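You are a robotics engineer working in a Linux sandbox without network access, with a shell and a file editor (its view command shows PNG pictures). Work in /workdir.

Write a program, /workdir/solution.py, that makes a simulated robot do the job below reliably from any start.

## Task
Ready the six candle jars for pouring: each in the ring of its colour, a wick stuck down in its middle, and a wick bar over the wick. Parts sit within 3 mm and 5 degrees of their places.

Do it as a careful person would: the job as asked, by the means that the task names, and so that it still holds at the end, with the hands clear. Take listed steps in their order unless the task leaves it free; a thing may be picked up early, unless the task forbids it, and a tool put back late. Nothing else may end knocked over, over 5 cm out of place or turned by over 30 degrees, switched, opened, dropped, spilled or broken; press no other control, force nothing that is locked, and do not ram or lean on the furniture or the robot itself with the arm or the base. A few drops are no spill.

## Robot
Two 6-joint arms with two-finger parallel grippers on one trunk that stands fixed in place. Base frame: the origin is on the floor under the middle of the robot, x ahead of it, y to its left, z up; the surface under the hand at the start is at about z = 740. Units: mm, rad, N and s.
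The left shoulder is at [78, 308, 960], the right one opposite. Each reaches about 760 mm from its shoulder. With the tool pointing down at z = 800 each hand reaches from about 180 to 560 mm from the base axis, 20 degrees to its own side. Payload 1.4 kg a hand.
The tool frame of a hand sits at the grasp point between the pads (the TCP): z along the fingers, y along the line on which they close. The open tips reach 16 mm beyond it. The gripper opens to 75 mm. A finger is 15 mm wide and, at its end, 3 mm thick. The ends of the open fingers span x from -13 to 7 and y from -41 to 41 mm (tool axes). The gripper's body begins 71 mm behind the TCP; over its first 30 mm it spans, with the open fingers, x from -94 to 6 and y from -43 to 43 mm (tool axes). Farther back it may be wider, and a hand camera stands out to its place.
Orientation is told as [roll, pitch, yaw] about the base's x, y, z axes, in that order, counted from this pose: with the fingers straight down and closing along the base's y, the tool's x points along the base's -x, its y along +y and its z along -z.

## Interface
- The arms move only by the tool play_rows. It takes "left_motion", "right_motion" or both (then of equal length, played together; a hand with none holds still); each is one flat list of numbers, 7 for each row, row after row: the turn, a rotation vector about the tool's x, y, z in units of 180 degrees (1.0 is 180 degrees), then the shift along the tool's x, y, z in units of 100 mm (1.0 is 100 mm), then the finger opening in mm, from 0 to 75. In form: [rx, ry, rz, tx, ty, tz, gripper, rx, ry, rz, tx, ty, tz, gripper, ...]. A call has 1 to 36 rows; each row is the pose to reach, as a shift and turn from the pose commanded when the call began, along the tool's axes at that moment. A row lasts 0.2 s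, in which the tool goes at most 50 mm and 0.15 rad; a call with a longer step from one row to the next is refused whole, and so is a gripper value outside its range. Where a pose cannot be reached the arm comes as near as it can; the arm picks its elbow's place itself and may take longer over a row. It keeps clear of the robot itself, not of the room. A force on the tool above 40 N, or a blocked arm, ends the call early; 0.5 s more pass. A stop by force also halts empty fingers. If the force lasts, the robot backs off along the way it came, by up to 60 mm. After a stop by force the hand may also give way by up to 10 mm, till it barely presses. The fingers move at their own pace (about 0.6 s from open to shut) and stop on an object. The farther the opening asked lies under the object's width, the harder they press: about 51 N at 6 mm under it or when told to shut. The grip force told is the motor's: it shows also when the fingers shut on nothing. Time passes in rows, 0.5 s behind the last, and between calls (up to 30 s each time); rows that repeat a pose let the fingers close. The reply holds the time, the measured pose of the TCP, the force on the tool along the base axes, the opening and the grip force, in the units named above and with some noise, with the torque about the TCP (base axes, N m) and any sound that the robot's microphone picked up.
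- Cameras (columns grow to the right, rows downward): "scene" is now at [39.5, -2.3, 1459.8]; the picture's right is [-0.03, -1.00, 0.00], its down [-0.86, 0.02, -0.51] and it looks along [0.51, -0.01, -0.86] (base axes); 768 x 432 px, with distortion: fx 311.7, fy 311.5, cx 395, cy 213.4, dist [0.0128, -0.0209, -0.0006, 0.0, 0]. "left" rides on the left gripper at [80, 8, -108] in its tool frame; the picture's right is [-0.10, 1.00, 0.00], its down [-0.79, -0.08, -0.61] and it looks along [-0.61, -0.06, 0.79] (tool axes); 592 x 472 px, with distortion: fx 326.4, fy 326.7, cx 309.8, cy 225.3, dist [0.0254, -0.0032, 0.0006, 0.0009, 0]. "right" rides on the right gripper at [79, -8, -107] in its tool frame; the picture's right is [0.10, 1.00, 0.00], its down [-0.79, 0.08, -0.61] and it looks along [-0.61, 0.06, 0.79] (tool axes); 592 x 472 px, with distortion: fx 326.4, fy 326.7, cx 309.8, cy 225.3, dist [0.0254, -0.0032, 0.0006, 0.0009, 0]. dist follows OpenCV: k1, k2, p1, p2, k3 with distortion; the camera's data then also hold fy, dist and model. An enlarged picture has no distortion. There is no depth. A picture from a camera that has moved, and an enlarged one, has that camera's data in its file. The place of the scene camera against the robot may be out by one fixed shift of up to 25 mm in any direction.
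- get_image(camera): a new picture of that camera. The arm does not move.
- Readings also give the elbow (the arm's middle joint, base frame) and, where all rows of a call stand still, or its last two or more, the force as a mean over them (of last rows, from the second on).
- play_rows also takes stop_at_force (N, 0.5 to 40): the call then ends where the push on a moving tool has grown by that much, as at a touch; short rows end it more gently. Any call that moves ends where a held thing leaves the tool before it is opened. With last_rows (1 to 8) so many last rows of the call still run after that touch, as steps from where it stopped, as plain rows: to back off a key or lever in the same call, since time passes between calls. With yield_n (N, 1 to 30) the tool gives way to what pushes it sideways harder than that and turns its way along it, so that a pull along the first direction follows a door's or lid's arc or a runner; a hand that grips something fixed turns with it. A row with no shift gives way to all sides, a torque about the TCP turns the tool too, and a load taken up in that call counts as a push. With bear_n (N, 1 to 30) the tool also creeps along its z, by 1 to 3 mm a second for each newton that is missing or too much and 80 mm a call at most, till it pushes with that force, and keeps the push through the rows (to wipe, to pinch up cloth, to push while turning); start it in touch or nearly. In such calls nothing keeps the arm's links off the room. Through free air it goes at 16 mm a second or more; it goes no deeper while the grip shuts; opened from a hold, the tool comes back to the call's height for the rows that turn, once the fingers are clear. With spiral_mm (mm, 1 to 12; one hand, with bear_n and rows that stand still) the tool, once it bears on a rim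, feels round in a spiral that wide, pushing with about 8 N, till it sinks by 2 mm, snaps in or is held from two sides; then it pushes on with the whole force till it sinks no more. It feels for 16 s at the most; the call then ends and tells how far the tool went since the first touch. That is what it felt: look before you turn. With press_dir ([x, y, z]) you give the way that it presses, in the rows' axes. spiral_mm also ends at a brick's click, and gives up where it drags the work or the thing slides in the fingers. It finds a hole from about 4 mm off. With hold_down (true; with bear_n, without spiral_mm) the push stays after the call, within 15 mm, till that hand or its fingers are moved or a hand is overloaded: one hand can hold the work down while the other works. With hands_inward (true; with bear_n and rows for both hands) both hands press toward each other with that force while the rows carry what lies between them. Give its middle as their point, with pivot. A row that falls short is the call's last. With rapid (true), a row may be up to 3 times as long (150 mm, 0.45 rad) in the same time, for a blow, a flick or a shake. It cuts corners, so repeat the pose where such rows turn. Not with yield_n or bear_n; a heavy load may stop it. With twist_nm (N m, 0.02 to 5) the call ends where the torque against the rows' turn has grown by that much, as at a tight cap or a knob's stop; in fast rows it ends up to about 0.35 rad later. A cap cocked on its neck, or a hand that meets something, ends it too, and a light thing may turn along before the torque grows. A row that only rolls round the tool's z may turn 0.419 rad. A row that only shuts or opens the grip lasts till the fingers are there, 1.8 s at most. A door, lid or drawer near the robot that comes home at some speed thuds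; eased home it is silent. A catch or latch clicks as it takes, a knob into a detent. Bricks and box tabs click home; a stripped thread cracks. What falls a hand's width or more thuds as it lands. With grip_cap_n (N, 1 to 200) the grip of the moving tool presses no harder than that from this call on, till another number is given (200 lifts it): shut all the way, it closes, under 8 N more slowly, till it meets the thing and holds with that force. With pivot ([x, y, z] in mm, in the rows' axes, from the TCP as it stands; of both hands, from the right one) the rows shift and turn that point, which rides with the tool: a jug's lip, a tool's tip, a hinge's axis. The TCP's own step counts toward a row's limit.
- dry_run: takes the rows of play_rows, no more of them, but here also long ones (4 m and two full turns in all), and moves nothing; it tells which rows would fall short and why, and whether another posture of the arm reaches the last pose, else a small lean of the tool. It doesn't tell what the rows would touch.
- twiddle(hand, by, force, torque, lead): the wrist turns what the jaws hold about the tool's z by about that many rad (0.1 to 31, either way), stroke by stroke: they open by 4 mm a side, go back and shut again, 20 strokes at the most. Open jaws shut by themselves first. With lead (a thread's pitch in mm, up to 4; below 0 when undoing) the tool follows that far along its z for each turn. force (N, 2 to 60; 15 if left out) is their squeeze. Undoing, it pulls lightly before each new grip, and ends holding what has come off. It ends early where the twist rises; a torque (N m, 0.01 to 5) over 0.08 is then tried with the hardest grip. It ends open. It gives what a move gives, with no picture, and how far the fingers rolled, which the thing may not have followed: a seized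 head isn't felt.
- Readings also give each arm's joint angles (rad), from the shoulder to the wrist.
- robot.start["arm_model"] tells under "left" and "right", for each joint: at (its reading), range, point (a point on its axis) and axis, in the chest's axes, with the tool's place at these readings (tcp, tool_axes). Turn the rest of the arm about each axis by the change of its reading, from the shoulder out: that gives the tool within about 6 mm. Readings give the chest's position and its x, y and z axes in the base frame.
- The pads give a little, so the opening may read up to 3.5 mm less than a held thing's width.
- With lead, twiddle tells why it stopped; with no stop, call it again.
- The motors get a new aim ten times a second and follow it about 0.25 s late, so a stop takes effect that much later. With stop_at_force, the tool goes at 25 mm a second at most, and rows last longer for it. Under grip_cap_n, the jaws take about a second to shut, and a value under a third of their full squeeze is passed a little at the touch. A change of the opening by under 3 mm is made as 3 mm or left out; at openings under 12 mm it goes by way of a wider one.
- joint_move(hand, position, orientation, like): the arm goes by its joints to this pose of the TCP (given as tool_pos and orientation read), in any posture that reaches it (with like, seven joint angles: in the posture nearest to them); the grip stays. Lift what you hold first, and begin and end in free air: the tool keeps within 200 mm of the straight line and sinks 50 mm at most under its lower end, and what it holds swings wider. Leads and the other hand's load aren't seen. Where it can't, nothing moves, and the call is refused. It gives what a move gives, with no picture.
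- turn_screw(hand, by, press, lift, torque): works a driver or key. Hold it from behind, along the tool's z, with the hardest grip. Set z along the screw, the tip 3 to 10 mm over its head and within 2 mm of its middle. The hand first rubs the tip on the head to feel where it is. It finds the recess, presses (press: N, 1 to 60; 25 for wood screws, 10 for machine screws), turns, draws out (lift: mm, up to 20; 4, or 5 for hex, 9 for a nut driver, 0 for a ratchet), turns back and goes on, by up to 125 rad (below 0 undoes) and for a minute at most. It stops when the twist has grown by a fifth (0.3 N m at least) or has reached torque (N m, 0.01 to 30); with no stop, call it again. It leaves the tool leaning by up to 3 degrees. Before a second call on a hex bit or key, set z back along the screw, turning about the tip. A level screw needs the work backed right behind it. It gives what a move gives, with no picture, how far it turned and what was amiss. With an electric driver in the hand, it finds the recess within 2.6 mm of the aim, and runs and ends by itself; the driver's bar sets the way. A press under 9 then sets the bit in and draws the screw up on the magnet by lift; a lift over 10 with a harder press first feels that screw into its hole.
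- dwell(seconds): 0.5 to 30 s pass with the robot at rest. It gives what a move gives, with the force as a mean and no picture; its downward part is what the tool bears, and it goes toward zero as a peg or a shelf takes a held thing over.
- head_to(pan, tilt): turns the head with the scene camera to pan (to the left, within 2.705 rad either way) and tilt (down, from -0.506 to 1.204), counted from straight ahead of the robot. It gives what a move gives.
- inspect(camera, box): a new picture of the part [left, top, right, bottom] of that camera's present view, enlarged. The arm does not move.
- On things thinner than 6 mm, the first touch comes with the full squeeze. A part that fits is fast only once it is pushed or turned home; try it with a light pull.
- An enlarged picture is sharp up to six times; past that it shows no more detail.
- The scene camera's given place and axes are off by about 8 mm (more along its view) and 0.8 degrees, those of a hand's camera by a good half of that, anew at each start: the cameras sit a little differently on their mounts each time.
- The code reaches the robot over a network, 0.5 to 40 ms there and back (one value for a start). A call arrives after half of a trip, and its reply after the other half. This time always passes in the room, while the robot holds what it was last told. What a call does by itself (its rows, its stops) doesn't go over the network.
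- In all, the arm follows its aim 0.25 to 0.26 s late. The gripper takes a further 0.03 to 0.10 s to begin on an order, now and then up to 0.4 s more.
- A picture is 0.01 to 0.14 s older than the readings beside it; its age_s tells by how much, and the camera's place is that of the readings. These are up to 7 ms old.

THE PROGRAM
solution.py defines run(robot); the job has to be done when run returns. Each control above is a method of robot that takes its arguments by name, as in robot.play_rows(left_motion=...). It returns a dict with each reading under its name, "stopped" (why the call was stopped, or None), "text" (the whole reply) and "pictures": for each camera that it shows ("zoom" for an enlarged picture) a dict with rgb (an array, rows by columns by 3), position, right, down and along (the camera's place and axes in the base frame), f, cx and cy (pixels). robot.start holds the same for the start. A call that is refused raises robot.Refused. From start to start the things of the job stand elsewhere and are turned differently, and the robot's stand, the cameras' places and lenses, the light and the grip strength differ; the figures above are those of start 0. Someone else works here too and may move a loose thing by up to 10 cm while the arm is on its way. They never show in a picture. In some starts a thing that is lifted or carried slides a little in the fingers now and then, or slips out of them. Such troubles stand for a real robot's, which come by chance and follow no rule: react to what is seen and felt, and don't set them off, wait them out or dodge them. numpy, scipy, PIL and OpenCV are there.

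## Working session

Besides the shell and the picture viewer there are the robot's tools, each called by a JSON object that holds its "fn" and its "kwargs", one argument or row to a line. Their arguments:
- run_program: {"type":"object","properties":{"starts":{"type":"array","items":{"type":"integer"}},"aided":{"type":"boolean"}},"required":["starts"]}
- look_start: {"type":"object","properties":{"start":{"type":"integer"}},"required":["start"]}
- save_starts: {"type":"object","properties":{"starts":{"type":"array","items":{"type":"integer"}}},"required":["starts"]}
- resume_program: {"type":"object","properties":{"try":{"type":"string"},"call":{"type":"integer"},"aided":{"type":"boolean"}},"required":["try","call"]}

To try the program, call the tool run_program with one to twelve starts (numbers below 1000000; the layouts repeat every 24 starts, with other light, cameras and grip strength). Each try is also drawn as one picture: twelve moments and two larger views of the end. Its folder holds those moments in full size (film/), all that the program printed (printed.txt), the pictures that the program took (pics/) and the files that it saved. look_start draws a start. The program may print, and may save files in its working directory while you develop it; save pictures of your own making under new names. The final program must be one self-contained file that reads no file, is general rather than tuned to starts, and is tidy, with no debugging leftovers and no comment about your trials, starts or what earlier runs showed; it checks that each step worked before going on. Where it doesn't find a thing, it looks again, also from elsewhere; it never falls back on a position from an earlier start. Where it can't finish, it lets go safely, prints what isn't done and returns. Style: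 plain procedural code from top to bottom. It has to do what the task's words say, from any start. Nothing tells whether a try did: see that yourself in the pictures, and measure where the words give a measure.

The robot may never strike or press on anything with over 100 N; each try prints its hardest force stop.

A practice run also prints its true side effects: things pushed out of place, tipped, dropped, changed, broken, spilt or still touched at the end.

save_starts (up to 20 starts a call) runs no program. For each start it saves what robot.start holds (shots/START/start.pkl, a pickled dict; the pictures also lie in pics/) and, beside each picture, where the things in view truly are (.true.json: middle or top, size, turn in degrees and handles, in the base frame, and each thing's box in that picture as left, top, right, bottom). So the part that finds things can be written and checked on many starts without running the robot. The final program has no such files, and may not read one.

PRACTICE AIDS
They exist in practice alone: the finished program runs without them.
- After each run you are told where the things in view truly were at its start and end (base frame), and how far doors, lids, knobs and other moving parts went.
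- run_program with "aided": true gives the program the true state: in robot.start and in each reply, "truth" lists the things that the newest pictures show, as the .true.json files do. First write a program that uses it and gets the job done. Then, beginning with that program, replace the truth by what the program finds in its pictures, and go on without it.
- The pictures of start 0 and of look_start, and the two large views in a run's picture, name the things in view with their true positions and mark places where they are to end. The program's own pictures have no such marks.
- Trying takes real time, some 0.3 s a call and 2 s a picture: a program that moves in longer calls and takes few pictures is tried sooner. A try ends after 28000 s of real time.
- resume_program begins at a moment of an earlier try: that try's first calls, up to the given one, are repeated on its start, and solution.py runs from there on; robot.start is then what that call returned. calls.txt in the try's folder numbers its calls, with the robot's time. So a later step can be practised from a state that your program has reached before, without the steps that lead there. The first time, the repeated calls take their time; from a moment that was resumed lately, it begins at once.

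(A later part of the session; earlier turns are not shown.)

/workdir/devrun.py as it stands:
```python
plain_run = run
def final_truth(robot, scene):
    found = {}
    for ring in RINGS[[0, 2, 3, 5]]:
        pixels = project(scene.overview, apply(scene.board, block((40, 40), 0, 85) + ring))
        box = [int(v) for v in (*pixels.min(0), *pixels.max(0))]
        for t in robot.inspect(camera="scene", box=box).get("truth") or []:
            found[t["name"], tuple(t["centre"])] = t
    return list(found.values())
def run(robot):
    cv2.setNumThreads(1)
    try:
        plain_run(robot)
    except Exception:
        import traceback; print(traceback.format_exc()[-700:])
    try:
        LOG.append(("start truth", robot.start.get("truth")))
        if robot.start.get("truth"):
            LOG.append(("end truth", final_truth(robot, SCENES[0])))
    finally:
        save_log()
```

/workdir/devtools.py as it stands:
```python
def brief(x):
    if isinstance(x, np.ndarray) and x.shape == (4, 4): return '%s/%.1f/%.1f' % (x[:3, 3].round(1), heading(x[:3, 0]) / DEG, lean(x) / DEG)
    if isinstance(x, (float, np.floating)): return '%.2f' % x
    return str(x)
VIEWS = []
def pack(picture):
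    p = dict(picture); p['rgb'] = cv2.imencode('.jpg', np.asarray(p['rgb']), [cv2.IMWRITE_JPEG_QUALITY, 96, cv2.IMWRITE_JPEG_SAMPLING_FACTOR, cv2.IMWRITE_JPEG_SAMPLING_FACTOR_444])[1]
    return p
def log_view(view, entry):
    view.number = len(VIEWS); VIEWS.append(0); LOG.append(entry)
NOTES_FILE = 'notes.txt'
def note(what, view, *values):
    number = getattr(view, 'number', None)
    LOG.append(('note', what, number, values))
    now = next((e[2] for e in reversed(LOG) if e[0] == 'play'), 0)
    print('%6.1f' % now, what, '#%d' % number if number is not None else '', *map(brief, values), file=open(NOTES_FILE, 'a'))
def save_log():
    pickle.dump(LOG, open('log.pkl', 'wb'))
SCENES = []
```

```bash
cd /workdir && for f in exp16 exp17 exp18 exp19 exp20 exp21 exp22 exp22a; do echo "#### $f"; head -c 1500 $f.py; echo; done | head -230; ls runs | cut -d_ -f1 | uniq -c | tr '\n' ' '
```

```text
#### exp16
def peek(scene, near):
    pixels = project(scene.overview, block((45, 45), -20, 100) + near)
    box = [int(v) for v in (*pixels.min(0), *pixels.max(0))]
    tr = scene.robot.inspect(camera="scene", box=box).get("truth") or []
    return [(t['name'][-4:], t['centre'], t['tilt']) for t in tr if np.linalg.norm(np.array(t['centre'][:2]) - near[:2]) < 60 and t['centre'][2] > 775]
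def hand_truth(arm):
    look(arm); tr = LOG[-1][7] or []; p = tool_pose(arm)[:3, 3]
    return [(t['name'][-4:], t['centre'], t['tilt']) for t in tr if np.linalg.norm(np.array(t['centre']) - p) < 75]

PUSH=np.array([0.7665246202726393, 0.9596283981429676, -0.32531220366553865, -1.0541295298073716, 0.00768248054199918, -0.03850403116906751]); EASE=np.array([0.7683440958551135, 0.9068887968992759, -0.3683688535766305, -1.1430303236366246, 0.012981747563554361, -0.041152811017379456])
def state(arm):
    tr=[e for e in LOG if e[0]=='play'][-1][8].get('truth') or []
    return [(t['name'][-4:],t['centre'],t['tilt'],t['yaw']) for t in tr if np.linalg.norm(np.array(t['centre'][:2])-[475,90])<30]
def pull(scene,arm,w):
    T=tool_pose(arm); rise(arm,14); print(w,'rose %.1f'%(tool_pose(arm)-T)[2,3],peek(scene,seat(scene,'jar',4)[:3,3]))
def test(scene,arm,T,w):
    set_grip(arm,16); rise(arm,30); a=state(arm)
    slide(arm,T); set_grip(arm,0); pull(scene,arm,'%s %s ->'%(w,a[-1][1:3]))
def tilt_test(scene,ring,w):
    for arm in scene.arms: park(scene, arm)
    jar=seated(scene,'jar',ring); at=jar.pose[:3,3].co
#### exp17
def peek(scene, near):
    pixels = project(scene.overview, block((45, 45), -20, 100) + near)
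    box = [int(v) for v in (*pixels.min(0), *pixels.max(0))]
    tr = scene.robot.inspect(camera="scene", box=box).get("truth") or []
    return [(t['name'][-4:], t['centre'], t['tilt']) for t in tr if np.linalg.norm(np.array(t['centre'][:2]) - near[:2]) < 60 and t['centre'][2] > 775]
def hand_truth(arm):
    look(arm); tr = LOG[-1][7] or []; p = tool_pose(arm)[:3, 3]
    return [(t['name'][-4:], t['centre'], t['tilt']) for t in tr if np.linalg.norm(np.array(t['centre']) - p) < 75]

PUSH=np.array([0.7665246202726393, 0.9596283981429676, -0.32531220366553865, -1.0541295298073716, 0.00768248054199918, -0.03850403116906751]); EASE=np.array([0.7683440958551135, 0.9068887968992759, -0.3683688535766305, -1.1430303236366246, 0.012981747563554361, -0.041152811017379456])
def state(arm):
    tr=[e for e in LOG if e[0]=='play'][-1][8].get('truth') or []
    return [(t['name'][-4:],t['centre'],t['tilt'],t['yaw']) for t in tr if np.linalg.norm(np.array(t['centre'][:2])-[475,90])<30]
def pull(scene,arm,w):
    T=tool_pose(arm); rise(arm,14); print(w,'rose %.1f'%(tool_pose(arm)-T)[2,3],peek(scene,seat(scene,'jar',4)[:3,3]))
def test(scene,arm,T,w):
    set_grip(arm,16); rise(arm,30); a=state(arm)
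    slide(arm,T); set_grip(arm,0); pull(scene,arm,'%s %s ->'%(w,a[-1][1:3]))
def tilt_test(scene,ring,w):
    for arm in scene.arms: park(scene, arm)
    jar=seated(scene,'jar',ring); at=jar.pose[:3,3].co
#### exp18
def peek(scene, near):
    pixels = project(scene.overview, block((45, 45), -20, 100) + near)
    box = [int(v) for v in (*pixels.min(0), *pixels.max(0))]
    tr = scene.robot.inspect(camera="scene", box=box).get("truth") or []
    d = {t['name'][-4:].strip(): t for t in tr if np.linalg.norm(np.array(t['centre'][:2]) - near[:2]) < 45 and t['centre'][2] > 775}
    if 'jar' in d and 'wick' in d: return '%s t%d/%d' % (np.subtract(d['wick']['centre'], d['jar']['centre']).astype(int), d['wick']['tilt'], d['jar']['tilt'])
    return str(list(d))
SAID=['']
def variant(force, how):
    def press(arm, point, _):
        pushing, felt = arm.q + arm.bias, 0.0; z0=apply(tool_pose(arm),point); at=lambda:(apply(tool_pose(arm),point)-z0).round().astype(int)
        for _ in range(3):
            pushing = pushing + lead_for(arm, arm.q, point, felt - force)
            play(arm, list(np.linspace(arm.command, pushing, 7)[1:]) + [pushing] * 5)
            felt = max(0.0, arm.force[2])
            if felt > 0.85 * force: break
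        f1=arm.force.round().astype(int); z1=at(); rest=arm.q+arm.bias
        ease={'A':0.85,'B':0.5,'C':0.0}[how]
        if ease: play(arm, np.linspace(pushing, pushing + ease * (rest - pushing), 5)[1:])
        f2=arm.force.round().astype(int)
        arm.grip=16.0; end=pushing+0.95*(rest-pushing)
        count=int(np.ceil(np.abs(np.r_[end-arm.command,(end-arm.command)[1:4].sum()]).max()/0.11))
        play(arm,list(np.linspace(arm.command,end,count+1)[1:])+[end])
   
#### exp19
def peek(scene, near):
    pixels = project(scene.overview, block((45, 45), -20, 100) + near)
    box = [int(v) for v in (*pixels.min(0), *pixels.max(0))]
    tr = scene.robot.inspect(camera="scene", box=box).get("truth") or []
    return [(t['name'][-4:], t['centre'], t['tilt']) for t in tr if np.linalg.norm(np.array(t['centre'][:2]) - near[:2]) < 60 and t['centre'][2] > 775]
def hand_truth(arm):
    look(arm); tr = LOG[-1][7] or []; p = tool_pose(arm)[:3, 3]
    return [(t['name'][-4:], t['centre'], t['tilt']) for t in tr if np.linalg.norm(np.array(t['centre']) - p) < 75]

PUSH=np.array([0.7665246202726393, 0.9596283981429676, -0.32531220366553865, -1.0541295298073716, 0.00768248054199918, -0.03850403116906751]); EASE=np.array([0.7683440958551135, 0.9068887968992759, -0.3683688535766305, -1.1430303236366246, 0.012981747563554361, -0.041152811017379456])
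def state(arm):
    tr=[e for e in LOG if e[0]=='play'][-1][8].get('truth') or []
    return [(t['name'][-4:],t['centre'],t['tilt'],t['yaw']) for t in tr if np.linalg.norm(np.array(t['centre'][:2])-[475,90])<30]
def pull(scene,arm,w):
    T=tool_pose(arm); rise(arm,14); print(w,'rose %.1f'%(tool_pose(arm)-T)[2,3],peek(scene,seat(scene,'jar',4)[:3,3]))
def test(scene,arm,T,w):
    set_grip(arm,16); rise(arm,30); a=state(arm)
    slide(arm,T); set_grip(arm,0); pull(scene,arm,'%s %s ->'%(w,a[-1][1:3]))
def tilt_test(scene,ring,w):
    for arm in scene.arms: park(scene, arm)
    jar=seated(scene,'jar',ring); at=jar.pose[:3,3].co
#### exp20
def peek(scene, near):
    pixels = project(scene.overview, block((45, 45), -20, 100) + near)
    box = [int(v) for v in (*pixels.min(0), *pixels.max(0))]
    tr = scene.robot.inspect(camera="scene", box=box).get("truth") or []
    d = {t['name'][-4:].strip(): t for t in tr if np.linalg.norm(np.array(t['centre'][:2]) - near[:2]) < 45 and t['centre'][2] > 775}
    if 'jar' in d and 'wick' in d: return '%s t%d/%d' % (np.subtract(d['wick']['centre'], d['jar']['centre']).astype(int), d['wick']['tilt'], d['jar']['tilt'])
    return str(list(d))
SAID=['']
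GRIP_HEIGHT['wick']=80.0
def variant(force, how):
    def press(arm, point, _):
        def snap(w): note('stage',look(arm),w,force,how,arm.force.copy(),arm.command.copy(),arm.q.copy())
        snap('down'); arm.command_before=arm.command
        arm.grip=14.0; play(arm,[arm.q+arm.bias]*2); snap('free')
        set_grip(arm,0); snap('regrip')
        pushing, felt = arm.q + arm.bias, 0.0; z0=apply(tool_pose(arm),TCP); at=lambda:(apply(tool_pose(arm),TCP)-z0).round().astype(int)
        for _ in range(2):
            pushing = pushing + lead_for(arm, arm.q, point, felt - force)
            play(arm, list(np.linspace(arm.command, pushing, 7)[1:]) + [pushing] * 3)
            felt = max(0.0, arm.force[2])
            if felt > 0.8 * force: break
        snap('loaded'); rest=arm.q+arm.bias
        if how=='A':
            for share in (0.4,0.8):
                play(arm, np.linspace(arm.command, pushing + share * (rest - pushing), 4)[
#### exp21
def state(arm):
    tr=[e for e in LOG if e[0]=='play'][-1][8].get('truth') or []
    return [(t['name'][-4:],t['centre'],t['tilt']) for t in tr if np.linalg.norm(np.array(t['centre'][:2])-[475,90])<30 and 'wick' in t['name']]
def last():
    import re; tx=[e for e in LOG if e[0]=='play'][-1][8]['text']; return re.findall(r'right_grasp_force: (\S+)',tx),[l for l in tx.splitlines() if ':' not in l[:28]][:3]
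def run(robot):
    scene=resumed(robot); arm=scene.arms[1]
    arm.hold=inv(tool_pose(arm))@pose(tool_pose(arm)[:3,3]-69*EZ); foot=arm.hold[:3,3]
    print('start',arm.width,arm.force,np.arccos(-tool_pose(arm)[2,2])/DEG)
    top=shifted(tool_pose(arm),10*EZ)
    for cap in (2,3,5,8):
        set_grip(arm,14); slide(arm,top,0.3)
        arm.grip=0.0; play(arm,[arm.command]*6,grip_cap_n=cap); print('cap',cap,'width',arm.width,arm.force,last())
        z0=tool_pose(arm)[:3,3]; base=arm.command.copy()
        for k in range(1,6):
            play(arm,list(np.linspace(arm.command,base+lead_for(arm,arm.q,foot,-2.5*k),4)[1:])+[base+lead_for(arm,arm.q,foot,-2.5*k)]*2)
            print('  ',k*2.5,(tool_pose(arm)[:3,3]-z0).round(1),arm.force,arm.width,last()[0],state(arm))
            if tool_pose(arm)[2,3]<z0[2]-10: break
        arm.grip=14.0; play(arm,[arm.q+arm.bias]*2)
    save_log()

#### exp22
def peek(scene, near):
    pixels = project(scene.overview, block((45, 45), -20, 100) + near)
    box = [int(v) for v in (*pixels.min(0), *pixels.max(0))]
    tr = scene.robot.inspect(camera="scene", box=box).get("truth") or []
    d = {t['name'][-4:].strip(): t for t in tr if np.linalg.norm(np.array(t['centre'][:2]) - near[:2]) < 45 and t['centre'][2] > 775}
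    return np.subtract(d['wick']['centre'], d['jar']['centre'])*[1,1,0] if 'jar' in d and 'wick' in d else None
VARIANTS=[((8,3.5),80,1)]*3+[((8,3.5),80,0),((5,),80,1),((5,),80,1),((8,0.5),80,1),((3,),80,1),((2,),80,1),((8,3.5),68,1)]
def parkall(scene):
    for arm in scene.arms: park(scene, arm)
def seat_one(scene,kind,ring):
    for _ in range(4):
        if is_done(scene,kind,ring): return
        parkall(scene)
        if not seated(scene,kind,ring): survey(scene)
        things = [t for t in of_kind(scene, kind) if not t.good]
        if seated(scene,kind,ring): things=[seated(scene,kind,ring)]
        make_move(scene, move_to(scene, kind, ring, things, [ways_to_take(scene, t) for t in things]))
def tilt_test(scene,ring):
    parkall(scene); jar, wick = seated(scene, 'jar', ring), seated(scene, 'wick', ring); at = jar.pose[:3, 3].copy(); before=peek(scene,at); old=jar.pose.copy()
    scene.things = [t for t in scene.things if t is not wick]
    for k in range(4):
        scene.tries['jar',ring]=0
        stance = cheapest(all_stances(scene, 'jar', jar.pose, 'place', jar).values()); stance.opening = OPEN; arm = stan
#### exp22a
def peek(scene, near):
    pixels = project(scene.overview, block((45, 45), -20, 100) + near)
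    box = [int(v) for v in (*pixels.min(0), *pixels.max(0))]
    tr = scene.robot.inspect(camera="scene", box=box).get("truth") or []
    d = {t['name'][-4:].strip(): t for t in tr if np.linalg.norm(np.array(t['centre'][:2]) - near[:2]) < 45 and t['centre'][2] > 775}
    return np.subtract(d['wick']['centre'], d['jar']['centre'])*[1,1,0] if 'jar' in d and 'wick' in d else None
VARIANTS=[((8,3.5),80,1)]*3+[((8,3.5),80,0),((5,),80,1),((5,),80,1),((8,0.5),80,1),((3,),80,1),((2,),80,1),((8,3.5),68,1)]
def parkall(scene):
    for arm in scene.arms: park(scene, arm)
def seat_one(scene,kind,ring):
    for _ in range(4):
        if is_done(scene,kind,ring): return
        parkall(scene)
        if not seated(scene,kind,ring): survey(scene)
        things = [t for t in of_kind(scene, kind) if not t.good]
        if seated(scene,kind,ring): things=[seated(scene,kind,ring)]
        make_move(scene, move_to(scene, kind, ring, things, [ways_to_take(scene, t) for t in things]))
def tilt_test(scene,ring):
    parkall(scene); jar, wick = seated(scene, 'jar', ring), seated(scene, 'wick', ring); at = jar.pose[:3, 3].copy(); before=peek(scene,at); old=jar.pose.copy()
    scene.things = [t for t in scene.things if t is not wick]
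    for k in range(4):
        scene.tries['jar',ring]=0
        stance = cheapest(all_stances(scene, 'jar', jar.pose, 'place', jar).values()); stance.opening = OPEN; arm = stan
      1 002       1 004       1 005       2 006       1 007       1 008       1 009       4 010       2 011       3 012       1 013       2 014       1 015       1 016       1 017       1 018       3 019       6 020       1 021      12 022       1 023       1 024       1 025       4 026       1 027       1 028       1 029       1 030       1 031       1 032       1 033       1 034       1 035       1 036       1 037       1 038       1 039       1 040      12 041       1 042       1 043       1 044      12 045       1 046       1 047      12 048      12 049 
```

```bash
cd /workdir && cat exp23.py; cat t55.py
```

```text
def peek(scene, near):
    pixels = project(scene.overview, block((45, 45), -20, 100) + near)
    box = [int(v) for v in (*pixels.min(0), *pixels.max(0))]
    tr = scene.robot.inspect(camera="scene", box=box).get("truth") or []
    d = {t['name'][-4:].strip(): t for t in tr if np.linalg.norm(np.array(t['centre'][:2]) - near[:2]) < 45 and t['centre'][2] > 775}
    return np.subtract(d['wick']['centre'], d['jar']['centre'])*[1,1,0] if 'jar' in d and 'wick' in d else None
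VARIANTS=[(f,l,e) for f in (5.0,8.0) for l in (0,1) for e in (2,4)]+[(6.5,1,2),(3.0,1,2)]
def wiggle(scene,wick):
    stance=press_stance(scene,wick); arm=stance.arm; arm.grip=stance.opening
    travel(scene, arm, nearest_joints(arm, shifted(stance.tool, stance.lift * EZ)))
    slide(arm, shifted(stance.tool, 6 * EZ))
    goal = apply(see_wick(scene, look(arm), wick.ring).shown, PINCH_HEIGHT * EZ)
    aim(arm, PINCH, goal, 1.0); sink(arm, PINCH, goal[2]); set_grip(arm,0); q=arm.q.copy()
    for turn in (0.022,0.0): follow(arm,[[q+[0,0,0,0,turn,0]]],0.3,False)
    set_grip(arm,stance.opening); slide(arm, shifted(stance.tool, stance.lift * EZ))
def parkall(scene):
    for arm in scene.arms: park(scene, arm)
def seat_one(scene,kind,ring):
    for _ in range(4):
        if is_done(scene,kind,ring): return
        parkall(scene)
        if not seated(scene,kind,ring): survey(scene)
        things = [t for t in of_kind(scene, kind) if not t.good]
        if seated(scene,kind,ring): things=[seated(scene,kind,ring)]
        make_move(scene, move_to(scene, kind, ring, things, [ways_to_take(scene, t) for t in things]))
def tilt_test(scene,ring):
    parkall(scene); jar, wick = seated(scene, 'jar', ring), seated(scene, 'wick', ring); at = jar.pose[:3, 3].copy(); before=peek(scene,at); old=jar.pose.copy()
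    scene.things = [t for t in scene.things if t is not wick]
    for k in range(4):
        scene.tries['jar',ring]=0
        stance = cheapest(all_stances(scene, 'jar', jar.pose, 'place', jar).values()); stance.opening = OPEN; arm = stance.arm
        take(scene, jar, stance); rise(arm, 60)
        if k==0:
            slide(arm, shifted(tool_pose(arm), 60 * EZ + 60 * unit((shoulder(arm.hand) - at) * [1, 1, 0])))
            q = arm.q.copy(); q2 = q.copy(); q2[4] = 1.2 * (1 if q[4] <= 0 else -1)
            follow(arm, [[q2]], 0.6); follow(arm, [[q]], 0.6)
        place(scene, jar, stance, ring, False)
        if jar.good: break
    parkall(scene); after=peek(scene,at); scene.things.append(wick)
    wick.pose=pose(jar.pose[:3,3]+JAR_FLOOR*EZ+after); wick.looks=0
    stuck=np.linalg.norm(after)<5.5; wick.good=bool(np.linalg.norm(after)<2.3)
    note('RESULT',None,stuck,before,after); return stuck
def run(robot):
    global PRESS,PRESS_TRIES,LEADS,EASE
    cv2.setNumThreads(1); PRESS_TRIES=1
    scene = SimpleNamespace(robot=robot, arms=[make_arm(robot, hand) for hand in SIDE], things=[], cards=[], setbacks=[], misses=[], tries=Counter())
    set_up(scene); rng=np.random.default_rng(int(abs(robot.start["left_tool_pos"][0]) * 10)); ring=[0,1,2,3,5,0,2,4][rng.integers(8)]; out=''
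    try:
        seat_one(scene,'jar',ring); control=rng.random()<0.5
        for k in list(rng.permutation(len(VARIANTS)))+[None]:
            scene.setbacks=[]; wick=seated(scene,'wick',ring)
            was=bool(wick and wick.good and wick.stuck)
            if k is None and not was: break
            scene.tries['wick',ring]=0
            seat_one(scene,'wick',ring); wick=seated(scene,'wick',ring)
            try:
                if was: wiggle(scene,wick)
                note('TRIAL',None,ring,k is not None and VARIANTS[k],was)
                if k is not None:
                    PRESS,l,EASE=VARIANTS[k]; LEADS=l*np.array([0, 1, 1, 1, 0, 0])
                    press_wick(scene,wick)
            except Trouble as t: note('SETBACK',None,str(t))
            wick.stuck=tilt_test(scene,ring); out+=('|' if k is None else '')+('S' if wick.stuck else 'f'); save_log()
    except Exception as e:
        import traceback; print(traceback.format_exc()[-300:])
    print(ring,out); save_log()
import pickle,glob,sys,numpy as np
np.set_printoptions(precision=2,suppress=True,linewidth=200)
rows=[]
for run in sorted(glob.glob('runs/%s_start*'%sys.argv[1])):
    try: L=pickle.load(open(run+'/log.pkl','rb'))
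    except Exception as e: print(run,e); continue
    cur=None
    for e in L:
        if e[0]!='note': continue
        if e[1]=='TRIAL': cur=dict(run=run.split('start')[1],ring=e[3][0],var=e[3][1],was=e[3][2],p=None)
        elif e[1]=='PRESSED' and cur: cur['p']=e[3]
        elif e[1]=='RESULT' and cur: cur['res']=e[3][0]; cur['ba']=e[3][1:]; rows.append(cur); cur=None
pickle.dump(rows,open('rows%s.pkl'%sys.argv[1],'wb'))
for r in sorted(rows,key=lambda r:(bool(r['res']),np.linalg.norm(r['p'][4][:2]) if r['p'] else 9)):
    if r['p'] is None: print(r['run'],r['ring'],r['var'],r['was'],r['res'],r['ba']); continue
    ring,F,f0,felt,drift,roll,miss,off,plunge,tilt,bend,dq1,dq2,bias=r['p']
    print('%2s r%d %s w%d %s f%4.1f/%4.1f d%5.2f %5.2f %5.2f roll%5.2f off%s pl%4.1f t%2.0f b%2.0f'%(r['run'],ring,'%.0f%d%d'%r['var'],r['was'],'S' if r['res'] else 'f',f0,felt,*drift,roll,off.round(1),plunge[2],tilt,bend),dq2.round().astype(int)[1:5], int(np.abs(dq1).max()))
```

```bash
cd /workdir && python3 t55.py 048 | cut -c1-150
```

```text
 7 r2 514 w1 f f 0.4/ 6.4 d 0.02  0.00 -0.08 roll 0.16 off[ 0.3  0.3 -0.1] pl-0.9 t25 b67 [ 5  2 -2 -2] 0
 2 r4 514 w1 f f 0.6/ 6.1 d-0.03 -0.09 -0.54 roll-0.11 off[ 1.1 -0.5  1.2] pl-1.0 t25 b74 [ 1  3 -1  0] 0
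10 r4 502 w1 f f 0.5/ 3.4 d 0.06 -0.13 -0.05 roll 0.14 off[-0.6  0.  -1. ] pl 0.0 t25 b73 [0 3 0 1] 1
 8 r4 504 w0 f f 0.8/ 4.3 d 0.19 -0.35  0.24 roll 0.09 off[ 1.9 -0.8  1.7] pl-2.2 t25 b72 [1 0 4 0] 2
 5 r1 612 w0 f f 0.2/ 7.4 d-0.21  0.34 -0.07 roll 0.11 off[0.8 0.  0. ] pl-9.4 t33 b50 [ 2  3  0 -2] 0
19 r0 514 w0 f f 0.4/ 5.4 d-0.35  0.39 -0.21 roll 0.12 off[ 2.  -0.8  3.2] pl-3.0 t25 b45 [ 8 -7  9 -1] 1
 2 r4 512 w0 f f-1.0/11.4 d 0.46 -0.25 -0.27 roll-0.03 off[ 0.6 -0.1 -0.4] pl-5.1 t25 b73 [2 2 3 0] 4
10 r4 804 w0 f f 0.9/ 6.6 d-0.01  0.53  0.23 roll 0.05 off[-0.3 -0.1  1.2] pl-1.1 t25 b73 [ 3 -1  5  2] 0
 2 r4 804 w0 f f-0.7/ 3.7 d-0.55 -0.06 -0.50 roll 0.08 off[ 0.6 -0.6 -0.4] pl-2.6 t25 b74 [ 2  0  4 -2] 0
 4 r0 802 w1 f f 0.2/ 7.8 d 0.10 -0.55  0.40 roll-0.33 off[ 0.4 -2.1  1.4] pl-5.3 t40 b45 [ 3  5 -2 -2] 2
 5 r1 512 w0 f f 0.7/ 5.3 d-0.29  0.52 -0.08 roll-0.04 off[ 0.9 -0.6  3.2] pl-1.3 t33 b50 [2 2 2 2] 1
19 r0 512 w0 f f 0.6/ 6.7 d-0.55  0.25 -0.06 roll 0.02 off[ 1.8 -0.4  1.3] pl-5.1 t25 b44 [ 5 -1  5 -2] 0
 2 r4 812 w0 f f-1.5/ 7.0 d-0.30 -0.54  0.00 roll-0.00 off[-1.  -0.2 -0.7] pl-3.9 t25 b74 [3 0 3 0] 1
 5 r1 312 w0 f f 0.8/ 5.2 d 0.54  0.31  0.41 roll 0.08 off[ 3.2 -1.3  4. ] pl-1.8 t33 b50 [1 1 6 0] 10
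 5 r1 514 w1 f f-0.6/ 6.7 d-0.45  0.51 -0.25 roll-0.05 off[-0.2  0.2 -0.5] pl-4.9 t33 b50 [1 3 1 2] 0
 2 r4 312 w0 f f 0.2/ 3.8 d-0.80 -0.12  0.09 roll 0.02 off[-0.3  0.4 -0.2] pl-2.1 t25 b74 [0 3 1 0] 0
 7 r2 504 w0 f f-0.1/ 3.8 d-0.80 -0.13 -0.30 roll 0.16 off[2.6 0.6 2.3] pl-2.1 t25 b66 [3 1 3 0] 0
19 r0 312 w0 f f-0.9/ 5.1 d 0.85  0.19 -0.21 roll 0.34 off[ 2.4 -0.5 -0.1] pl 1.2 t25 b44 [ 2  1 -2 -2] 3
10 r4 504 w1 f f 0.3/ 4.1 d-0.91 -0.12 -0.13 roll 0.13 off[1.2 0.6 1.9] pl-4.3 t25 b73 [1 1 6 2] 2
 2 r4 504 w1 f f 0.2/ 0.8 d-0.93 -0.39 -0.43 roll-0.11 off[ 0.8 -0.9  1.6] pl-3.5 t25 b73 [ 1  1  5 -2] 2
 4 r0 504 w1 f f 0.7/ 3.2 d-0.98  0.51 -0.12 roll 0.14 off[0.6 0.  1.3] pl-6.0 t40 b45 [ 2 -1  6 -2] 0
 2 r4 502 w0 f f-0.3/ 3.7 d-0.71 -0.94 -0.17 roll 0.05 off[ 1.7 -1.1  2.4] pl-1.1 t25 b74 [ 1  1  1 -1] 2
 4 r0 514 w0 f f 0.3/ 5.5 d-0.38 -1.14 -0.13 roll-0.03 off[ 1.5 -0.9  4.1] pl-3.4 t40 b44 [3 4 1 0] 4
19 r0 612 w0 f f 0.2/ 9.2 d-1.23 -0.21 -0.41 roll-0.10 off[ 0.8 -0.6 -0.4] pl 0.5 t25 b45 [ 3  6  0 -2] 0
 5 r1 814 w1 f f 0.0/ 8.3 d 1.34  0.27  0.26 roll-0.04 off[ 0.8 -1.1  2.3] pl-9.6 t33 b49 [5 0 4 2] 7
 1 r0 312 w1 f f-0.1/ 3.8 d-1.35 -0.29  0.10 roll-0.17 off[ 1.  -0.6  2.7] pl 1.0 t25 b46 [ 2 -1 11 -1] 3
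10 4 False True False (array([ 0., -1.,  0.]), array([-9., 10.,  0.]))
6 3 False True False (array([3., 5., 0.]), array([-10.,  -9.,   0.]))
 8 r4 312 w1 S f 0.0/ 3.9 d-0.03 -0.06 -0.11 roll 0.10 off[ 0.7 -0.4  1.8] pl-4.1 t25 b72 [0 1 1 0] 0
 1 r0 804 w0 S f-0.5/ 6.2 d 0.04  0.06 -0.30 roll-0.01 off[ 2.2 -0.8 -0.2] pl-8.1 t25 b46 [ 5  0  2 -1] 2
 6 r3 502 w1 S f 1.3/ 4.3 d 0.09 -0.01 -0.10 roll-0.07 off[ 1.  -0.7  1.7] pl-2.4 t25 b45 [1 1 1 0] 0
19 r0 814 w0 S f-1.0/ 9.0 d 0.03  0.09  0.33 roll 0.17 off[ 0.6 -0.2  0.7] pl-9.2 t25 b45 [ 8 -5  7  0] 0
 4 r0 812 w1 S f 0.9/10.2 d 0.12  0.02 -0.06 roll-0.01 off[ 0.1 -0.3  1.5] pl-3.7 t40 b46 [ 5  3  0 -2] 0
 4 r0 312 w0 S f-0.9/ 5.8 d-0.01 -0.13 -0.05 roll-0.27 off[ 0.6 -1.1  2. ] pl 0.8 t40 b44 [ 4 -2  1  0] 0
19 r0 804 w0 S f 1.5/ 6.5 d-0.07  0.11  0.04 roll 0.11 off[ 2.6 -0.8  5.2] pl 0.7 t25 b44 [ 2  5 -1  0] 1
10 r4 814 w0 S f-1.1/ 9.5 d 0.01 -0.14 -0.11 roll 0.02 off[1.5 0.8 0.6] pl-3.1 t25 b73 [3 2 2 0] 0
 8 r4 802 w0 S f 0.0/ 8.4 d 0.13  0.11  0.20 roll 0.03 off[ 0.9 -0.8  1.2] pl-2.0 t25 b71 [-1  4 -2  0] 2
 6 r3 804 w1 S f-0.4/ 6.9 d 0.14  0.10 -0.18 roll 0.15 off[ 2.2 -1.   5.7] pl-5.2 t25 b44 [ 0  5 -1  0] 2
 8 r4 514 w1 S f-0.6/ 7.0 d-0.16 -0.07  0.27 roll 0.18 off[-0.2  0.8 -0.6] pl-1.7 t25 b71 [0 0 4 0] 0
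 6 r3 512 w0 S f-0.7/ 6.7 d 0.17 -0.03  0.04 roll-0.11 off[ 1.2 -0.6  1.1] pl-4.6 t25 b46 [-2  8 -4  1] 0
19 r0 502 w1 S f 0.6/ 3.6 d-0.18 -0.00  0.09 roll 0.08 off[0.5 0.1 3.3] pl-1.6 t25 b43 [2 1 0 0] 0
10 r4 612 w1 S f 1.0/ 8.7 d-0.17 -0.08  0.27 roll 0.02 off[0.4 0.1 2.1] pl-0.2 t25 b74 [2 2 0 1] 0
 6 r3 514 w0 S f 1.1/ 6.8 d 0.18 -0.06 -0.03 roll-0.13 off[ 0.4 -0.5  2.7] pl-4.3 t25 b46 [ 0  5 -2  2] 0
 8 r4 804 w1 S f-0.1/ 6.8 d-0.09  0.18  0.32 roll-0.03 off[0.1 0.2 0.4] pl-7.8 t25 b72 [1 1 3 2] 0
 6 r3 612 w1 S f 0.5/ 9.6 d-0.09 -0.20 -0.24 roll 0.17 off[0.6 0.  2.1] pl-5.7 t25 b46 [0 4 1 0] 0
 6 r3 504 w0 S f-0.4/ 4.5 d 0.01 -0.24 -0.08 roll-0.18 off[-0.3 -0.3  1.8] pl-3.0 t25 b46 [ 2 -1  3  2] 0
10 r4 514 w1 S f-0.7/ 7.4 d 0.22 -0.10 -0.18 roll-0.08 off[1.1 0.7 2.1] pl-2.4 t25 b73 [3 1 0 0] 0
 1 r0 514 w0 S f 0.2/ 4.9 d 0.15  0.20 -0.41 roll 0.06 off[0.7 0.1 3.1] pl-1.1 t25 b47 [ 6 -2  4 -2] 0
 5 r1 502 w0 S f-0.2/ 2.3 d 0.18  0.18 -0.09 roll-0.07 off[ 1.6 -0.7  1.7] pl-0.7 t33 b50 [1 2 1 0] 1
 5 r1 504 w0 S f 0.1/ 4.8 d 0.19 -0.18  0.16 roll 0.07 off[ 2.3 -0.6  4.6] pl-5.9 t33 b51 [ 0  3 -1  0] 0
 3 r0 804 w0 S f 0.1/ 8.0 d-0.26  0.01 -0.02 roll 0.13 off[ 2.3 -0.1  2.1] pl-8.2 t25 b40 [2 4 0 2] 0
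 6 r3 312 w0 S f 0.8/ 5.2 d-0.13 -0.23 -0.11 roll-0.01 off[ 0.5  0.4 -1.9] pl-0.3 t25 b44 [ 0  5 -2  0] 0
 8 r4 814 w1 S f-0.3/ 8.9 d 0.29 -0.04  0.02 roll 0.13 off[ 0.3  0.3 -2.5] pl-10.6 t25 b72 [ 3 -3  6  0] 1
 4 r0 502 w0 S f 1.0/ 5.0 d-0.02  0.32 -0.14 roll-0.05 off[-0.2  0.2 -2. ] pl-3.3 t40 b45 [ 2  1  1 -2] 0
 6 r3 812 w1 S f 0.1/10.1 d 0.06  0.32  0.01 roll 0.14 off[ 1.5 -1.   1.2] pl-8.3 t25 b46 [ 0  7 -1 -2] 0
19 r0 812 w0 S f-0.4/ 7.6 d-0.32 -0.06 -0.35 roll 0.03 off[ 2.1 -1.4  1.2] pl-1.2 t25 b45 [ 1  9 -4  0] 0
 6 r3 802 w1 S f-0.5/ 7.6 d-0.33 -0.03 -0.32 roll 0.07 off[0.4 0.1 1.1] pl 0.4 t25 b45 [ 0  6 -1  0] 0
10 r4 312 w0 S f 0.5/ 4.2 d 0.24 -0.24 -0.24 roll 0.08 off[ 0.8  0.6 -0.2] pl 0.9 t25 b73 [2 1 0 0] 0
19 r0 504 w0 S f 0.6/ 4.4 d-0.34 -0.13  0.44 roll-0.02 off[ 0.8 -0.3  1.3] pl-4.6 t25 b44 [ 0  3 -1  0] 0
 2 r4 802 w1 S f-0.5/ 7.2 d-0.37  0.11 -0.26 roll 0.10 off[0.8 0.1 0.7] pl-4.2 t25 b74 [2 0 5 0] 1
 8 r4 812 w0 S f-0.3/ 9.0 d 0.42 -0.15  0.24 roll-0.01 off[ 0.   0.2 -0.8] pl-11.1 t25 b71 [0 2 1 2] 2
 7 r2 812 w0 S f 0.9/ 9.1 d-0.09  0.45 -0.29 roll-0.18 off[ 1.3  0.3 -0.1] pl-2.5 t25 b67 [7 3 2 0] 2
 2 r4 814 w0 S f 0.5/11.2 d-0.45 -0.08 -0.37 roll 0.02 off[-0.1 -0.6  0.2] pl-8.2 t25 b74 [2 1 4 0] 1
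 2 r4 612 w0 S f-0.2/ 9.5 d-0.44  0.14  0.26 roll 0.03 off[0.2 0.5 1.7] pl-3.2 t25 b74 [0 4 1 0] 0
 8 r4 612 w1 S f-0.3/10.1 d-0.02 -0.46  0.11 roll-0.14 off[ 0.5 -0.8  2.4] pl-2.3 t25 b71 [0 2 1 0] 0
 8 r4 512 w1 S f 0.0/ 8.2 d 0.49  0.04 -0.13 roll 0.05 off[ 0.7 -0.6  0.5] pl-0.1 t25 b72 [0 2 0 1] 0
10 r4 512 w1 S f 0.1/ 5.9 d 0.36  0.34 -0.01 roll 0.02 off[2.  1.  3.3] pl-0.5 t25 b73 [ 2  2 -1  0] 1
 8 r4 502 w1 S f 0.5/ 4.6 d 0.43  0.27  0.55 roll 0.03 off[ 0.1 -0.1 -1.1] pl-3.3 t25 b71 [1 0 2 3] 0
 5 r1 812 w0 S f 0.1/ 9.6 d 0.52 -0.13 -0.22 roll-0.04 off[ 0.5 -0.1 -0.1] pl-4.1 t33 b50 [ 3  4  2 -2] 4
10 r4 812 w0 S f-0.2/10.1 d-0.48 -0.26 -0.02 roll-0.36 off[2.3 0.7 0.7] pl-10.1 t25 b73 [3 2 2 0] 1
 4 r0 612 w0 S f 0.2/ 7.5 d-0.40  0.42  0.00 roll-0.06 off[ 1.3 -0.6 -0.3] pl-0.4 t40 b44 [ 6 -3  5 -2] 0
 4 r0 512 w1 S f-0.6/ 7.1 d-0.57  0.19 -0.19 roll 0.10 off[ 0.6 -0.2  3.7] pl-0.2 t40 b45 [ 3  2  2 -4] 0
 6 r3 814 w1 S f-1.9/ 9.6 d 0.33 -0.53  0.42 roll-0.09 off[ 1.8 -0.9  4.3] pl-13.8 t25 b46 [2 3 4 0] 5
 5 r1 802 w1 S f 0.1/ 7.4 d 0.63 -0.00  0.51 roll-0.00 off[ 1.  -0.7  4.3] pl-0.3 t33 b49 [2 3 1 2] 5
 5 r1 804 w1 S f 0.1/ 7.9 d-0.23  0.59  0.20 roll-0.07 off[ 0.4 -0.5  3.4] pl-2.8 t33 b51 [3 1 3 2] 2
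 4 r0 804 w0 S f-0.6/ 6.3 d 0.67 -0.28 -0.16 roll-0.35 off[ 2.3 -2.7  1.9] pl-9.4 t40 b45 [5 0 5 0] 6
10 r4 802 w1 S f-0.1/ 6.7 d 0.72 -0.19 -0.20 roll 0.04 off[1.2 0.6 2.4] pl-0.8 t25 b73 [3 1 3 0] 5
 1 r0 812 w1 S f 0.0/ 9.9 d-0.53  0.60 -0.16 roll 0.11 off[ 2.1 -1.3  4.5] pl-2.5 t25 b46 [ 2  7 -3 -4] 0
19 r0 802 w1 S f 1.2/ 7.1 d 1.40 -0.21 -0.05 roll-0.15 off[ 2.3 -1.2  2.5] pl-1.8 t25 b46 [4 2 2 0] 7
5 1 False True True (array([0., 0., 0.]), array([0., 0., 0.]))
```

```bash
cd /workdir && ls && wc -l src/*.py && cat build.py && cat summ.py
```

```text
_resume.py
acc.py
an1.py
an2.py
an3.py
base.py
build.py
dev.py
devrun.py
devtools.py
ed.py
exp1.py
exp10.py
exp11.py
exp12.py
exp13.py
exp14.py
exp15.py
exp16.py
exp16h.py
exp17.py
exp17h.py
exp18.py
exp19.py
exp19h.py
exp2.py
exp20.py
exp21.py
exp22.py
exp22a.py
exp23.py
exp24.py
exp3.py
exp4.py
exp5.py
exp6.py
exp7.py
exp8.py
exp9.py
firsts.pkl
kin.py
lint.py
mont.py
p1.py
p2.py
p3.py
pics
rows048.pkl
rows049.pkl
runs
shots
solution.py
src
src_019
src_020
src_022
src_046
src_048
start0
state.py
summ.py
t0.py
t1.py
t10.py
t11.py
t12.py
t13.py
t14.py
t15.py
t16.py
t17.py
t18.py
t19.py
t2.py
t20.py
t21.py
t22.py
t23.py
t24.py
t25.py
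t26.py
t27.py
t28.py
t29.py
t3.py
t30.py
t31.py
t32.py
t33.py
t34.py
t35.py
t36.py
t37.py
t38.py
t39.py
t4.py
t40.py
t41.py
t42.py
t43.py
t44.py
t45.py
t46.py
t47.py
t48.py
t49.py
t5.py
t50.py
t51.py
t52.py
t53.py
t54.py
t55.py
t56.py
t57.py
t58.py
t59.py
t6.py
t60.py
t61.py
t62.py
t63.py
t64.py
t65.py
t66.py
t67.py
t68.py
t69.py
t7.py
t70.py
t71.py
t8.py
t9.py
tools.py
v
  168 src/a_geom.py
  166 src/b_shapes.py
  172 src/c_vision.py
  294 src/d_arm.py
  422 src/e_scene.py
  341 src/f_plan.py
  347 src/g_hands.py
  167 src/h_job.py
 2077 total
import sys,glob,re
src=''.join(open(f).read() for f in sorted(glob.glob('/workdir/src/[a-z]_*.py')))
extra=sys.argv[1] if len(sys.argv)>1 else None
if extra=='final':
    src=''.join(l for l in src.splitlines(True) if not l.rstrip().endswith('# DEV')).rstrip()+'\n'
else:
    src+='\nLOG=[]\nimport pickle,time\nnp.set_printoptions(precision=2,suppress=True,linewidth=190)\n'+open('/workdir/devtools.py').read()+open('/workdir/'+(extra or 'devrun.py')).read()
open('/workdir/solution.py','w').write(src); compile(src,'solution.py','exec'); print(len(src.splitlines()),'lines')
import sys,pickle,glob,numpy as np
DEG=np.pi/180
def summary(run,lo=0,hi=1e9,bad=False):
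    L=pickle.load(open(f'/workdir/runs/{run}/log.pkl','rb')); t=0; out=[]; cur=None; nv=0; last=None
    for e in L:
        if e[0]=='play': t=e[2]
        if e[0] in('look','scene'):
            nv+=1
            if e[0]=='look' and cur is not None: cur[2].append(nv-1)
        if e[0]!='note': continue
        w,v=e[1],e[3]
        if w=='SURVEY': sv=''.join(map(str,v[0])); cur=None
        elif w=='MOVE':
            tl=lambda T: '%d'%round(180-np.arccos(np.clip(T[2,2],-1,1))/DEG) if T is not None else '-'
            cur=[t,'%s %s(%d,%d)>%s %s c%d t%s'%(sv,v[0],v[1][0,3],v[1][1,3],v[2] if v[2] is not None else '(%d,%d)'%tuple(v[6][:2,3]) if v[6] is not None else 'pinch',v[3][0],v[4],tl(v[6] if v[6] is not None else v[5])),[],'']; out.append(cur)
        elif w=='DOUBT': cur=[t,'%s doubt %s %s'%(sv,v[0],v[1]),[],'']; out.append(cur)
        elif w=='PRESSED':
            if cur is None or not cur[1].startswith('press %d'%v[0]): cur=[t,'press %d t%d b%d'%(v[0],v[9],v[10]),[],'']; out.append(cur)
            cur[3]+=' (%.0fN d%.2f p%.0f)'%(v[3],np.linalg.norm(v[4][:2]),v[-1])
        elif w=='SEARCH':
            if not out or not out[-1][1].startswith('search'): out.append([t,'search '+v[0],[],''])
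            out[-1][2].append(e[2])
        elif w=='CHECK' and cur: cur[3]+=' %s%.2f'%('' if v[0] in cur[1] else v[0],v[2])
        elif w=='SETBACK' and out: out[-1][3]+=' !'+v[0][:48]
    print('==',run)
    for t,a,vs,r in out:
        if lo<=t<=hi: print('%4d'%t,a,'#%d-%d'%(vs[0],vs[-1]) if vs else '',r)
if __name__=='__main__': summary(sys.argv[1],*map(float,sys.argv[2:]))
```

```bash
cd /workdir && cat src/h_job.py
```

```text
# ---------------------------------------------------------------- the job

PATIENCE = 14  # rounds that may pass without one more part sitting well
MOST_SEARCHES = 3
MOST_PRESSES = 3


def set_up(scene):
    """Gets the arms out of the way, finds the board, and calibrates both arms against it."""
    for arm in scene.arms:
        synchronise(arm)
        follow(arm, [[parked(arm)]])
    find_board(scene)
    scene.poster = find_poster(scene)
    for arm in scene.arms:
        calibrate_arm(arm, scene.board)


def report(trouble):
    print("Setback: %s." % trouble)
    note("SETBACK", None, str(trouble))  # DEV


def back_off(scene, move):
    """After a setback: sets down what the hand still holds, or else just clears away."""
    arm, thing = move.pick.arm, move.thing
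    try:
        if arm.hold is not None and holds(arm, thing.kind):
            rise(arm, max(5.0, BOARD_TOP + WICK_HEIGHT + 8 - held_pose(arm)[2, 3]))
            spot = cheapest(there.get(move.pick.hold) for there in ways_to_leave(scene, thing))
            set_down(scene, thing, spot or move.pick)
            return
    except Trouble as trouble:
        report(trouble)
    let_go(arm, arm.width + 14, 45.0)


def make_move(scene, move):
    note("MOVE", None, move.thing.kind, move.thing.pose, move.ring, move.pick.arm.hand, move.cost, move.pick.tool, move.place and move.place.tool)  # DEV
    thing, stance = move.thing, move.pick
    threaded = thing.kind == "bar" and thing.ring is not None and thing.ring == move.ring
    try:
        if move.place is None:
            scene.setbacks.append(stance.tool)
            turn_bar(scene, thing, stance)
            return
        take(scene, thing, stance)
        if not threaded:
            rise(stance.arm, stance.lift)
            check_grip(stance.arm, thing.kind)
        stance = move.place
        if move.ring is None:
            set_down(scene, thing, stance)
        else:
            place(scene, thing, stance, move.ring, threaded)
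    except Trouble as trouble:
        report(trouble)
        scene.setbacks.append(stance.tool)
        scene.tries["setback", thing.kind] += 1
        back_off(scene, move)


def look_at_seat(scene, thing):
    """Checks a seated part that is in doubt with a hand's camera, each time from another side."""
    top = stack(scene, thing.ring)[-1]
    stance = cheapest(all_stances(scene, top.kind, top.pose, "place", top).values())
    note("DOUBT", None, thing.kind, thing.ring)  # DEV
    if stance is None:
        thing.good = False
        return
    scene.setbacks.append(stance.tool)
    check_seat(scene, hover_over(scene, stance), thing)


def hand_views(scene, arm):
    """Views of the table from a hand."""
    for yaw, reach in ((35, 250), (35, 430), (0, 430), (0, 250), (-40, 250), (-40, 430)):
        R = rz(SIDE[arm.hand] * yaw * DEG)
        tool = pose(shoulder(arm.hand) + R @ [reach, 0, -50], R @ tool_axes(0, 5 * DEG))
        if stance_cost(arm, tool, 0, [arm.grip], obstacles(scene)) < np.inf:
            travel(scene, arm, joints_for(arm, tool))
            yield look(arm)


def search_for(scene, kind):
    """Looks for missing parts from elsewhere: in other parts of the scene camera's view, then with the hands."""
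    scene.tries["search", kind] += 1
    scene.misses += [thing.pose for thing in of_kind(scene, kind)
                     if thing.ring is None and not misses_at(scene, thing.pose) and not ways_to_take(scene, thing)]
    for x, y in product((300, 720), (520, 0, -520)):
        if is_short(scene, kind):
            view = zoom_on_table(scene, x, y, (220, 280))
            note("SEARCH", view, kind)  # DEV
            add_confirmed(scene, finds(scene, [(view, candidates(scene, view, kind))], kind))
    for arm in scene.arms:
        for view in hand_views(scene, arm) if is_short(scene, kind) else ():
            note("SEARCH", view, kind)  # DEV
            add_loose(scene, finds(scene, [(view, candidates(scene, view, kind))], kind))
            if not is_short(scene, kind):
                break
        park(scene, arm)


def choose_move(scene, kind):
    """The next move toward seating the parts of this kind; where there is none, missing parts are searched for."""
    while open_rings(scene, kind):
        move = (preparing_move(scene) if kind == "jar" else None) or next_move(scene, kind)
        if move or scene.tries["search", kind] >= MOST_SEARCHES:
            return move
        search_for(scene, kind)
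    return None


def wicks_to_press(scene, kind):
    """The wicks to stick down once the parts of this kind are in. Threading a bar may undo that, so it is done anew."""
    return [parts[1] for parts in (stack(scene, ring) for ring in range(len(RINGS)))
            if len(parts) > 1 and parts[-1].kind == kind and parts[1].good and not parts[1].stuck
            and scene.tries["press", parts[1].ring] < MOST_PRESSES]


def one_round(scene):
    """Looks the table over and does the next thing; tells whether there was anything to do."""
    for arm in scene.arms:
        park(scene, arm)
    survey(scene)
    note("SURVEY", None, [sum(t.ring is None for t in of_kind(scene, k)) for k in KINDS], "%.0f s" % time.process_time())  # DEV
    LOG.append(("things", pickle.dumps([scene.things, scene.board, scene.cards, scene.poster, [a.calibration for a in scene.arms]])))  # DEV
    doubtful = [thing for ring in range(len(RINGS)) for thing in stack(scene, ring) if thing.good is None]
    if doubtful:
        look_at_seat(scene, doubtful[0])
        return True
    for kind in KINDS:
        move = choose_move(scene, kind)
        if move:
            make_move(scene, move)
            return True
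        wicks = wicks_to_press(scene, kind)
        for wick in wicks:
            press_wick(scene, wick)
        if wicks:
            return True
    return False


def run(robot):
    scene = SimpleNamespace(robot=robot, arms=[make_arm(robot, hand) for hand in SIDE], things=[], cards=[],
                            setbacks=[], misses=[], tries=Counter())
    SCENES.append(scene)  # DEV
    try:
        set_up(scene)
    except Trouble as trouble:
        print("Nothing is done: %s." % trouble)
        return
    progress = [0]
    while len(progress) - np.argmax(progress) <= PATIENCE:
        try:
            if not one_round(scene):
                break
        except Trouble as trouble:
            report(trouble)
        progress.append(sum(bool(thing.good) for thing in scene.things))
    for kind in KINDS:
        for ring in range(len(RINGS)):
            if not is_done(scene, kind, ring):
                print("Not done: the %s of ring %d." % (kind, ring + 1))
            elif kind == "wick" and not seated(scene, kind, ring).stuck:
                print("Not done: the wick of ring %d may not be stuck down." % (ring + 1))
```

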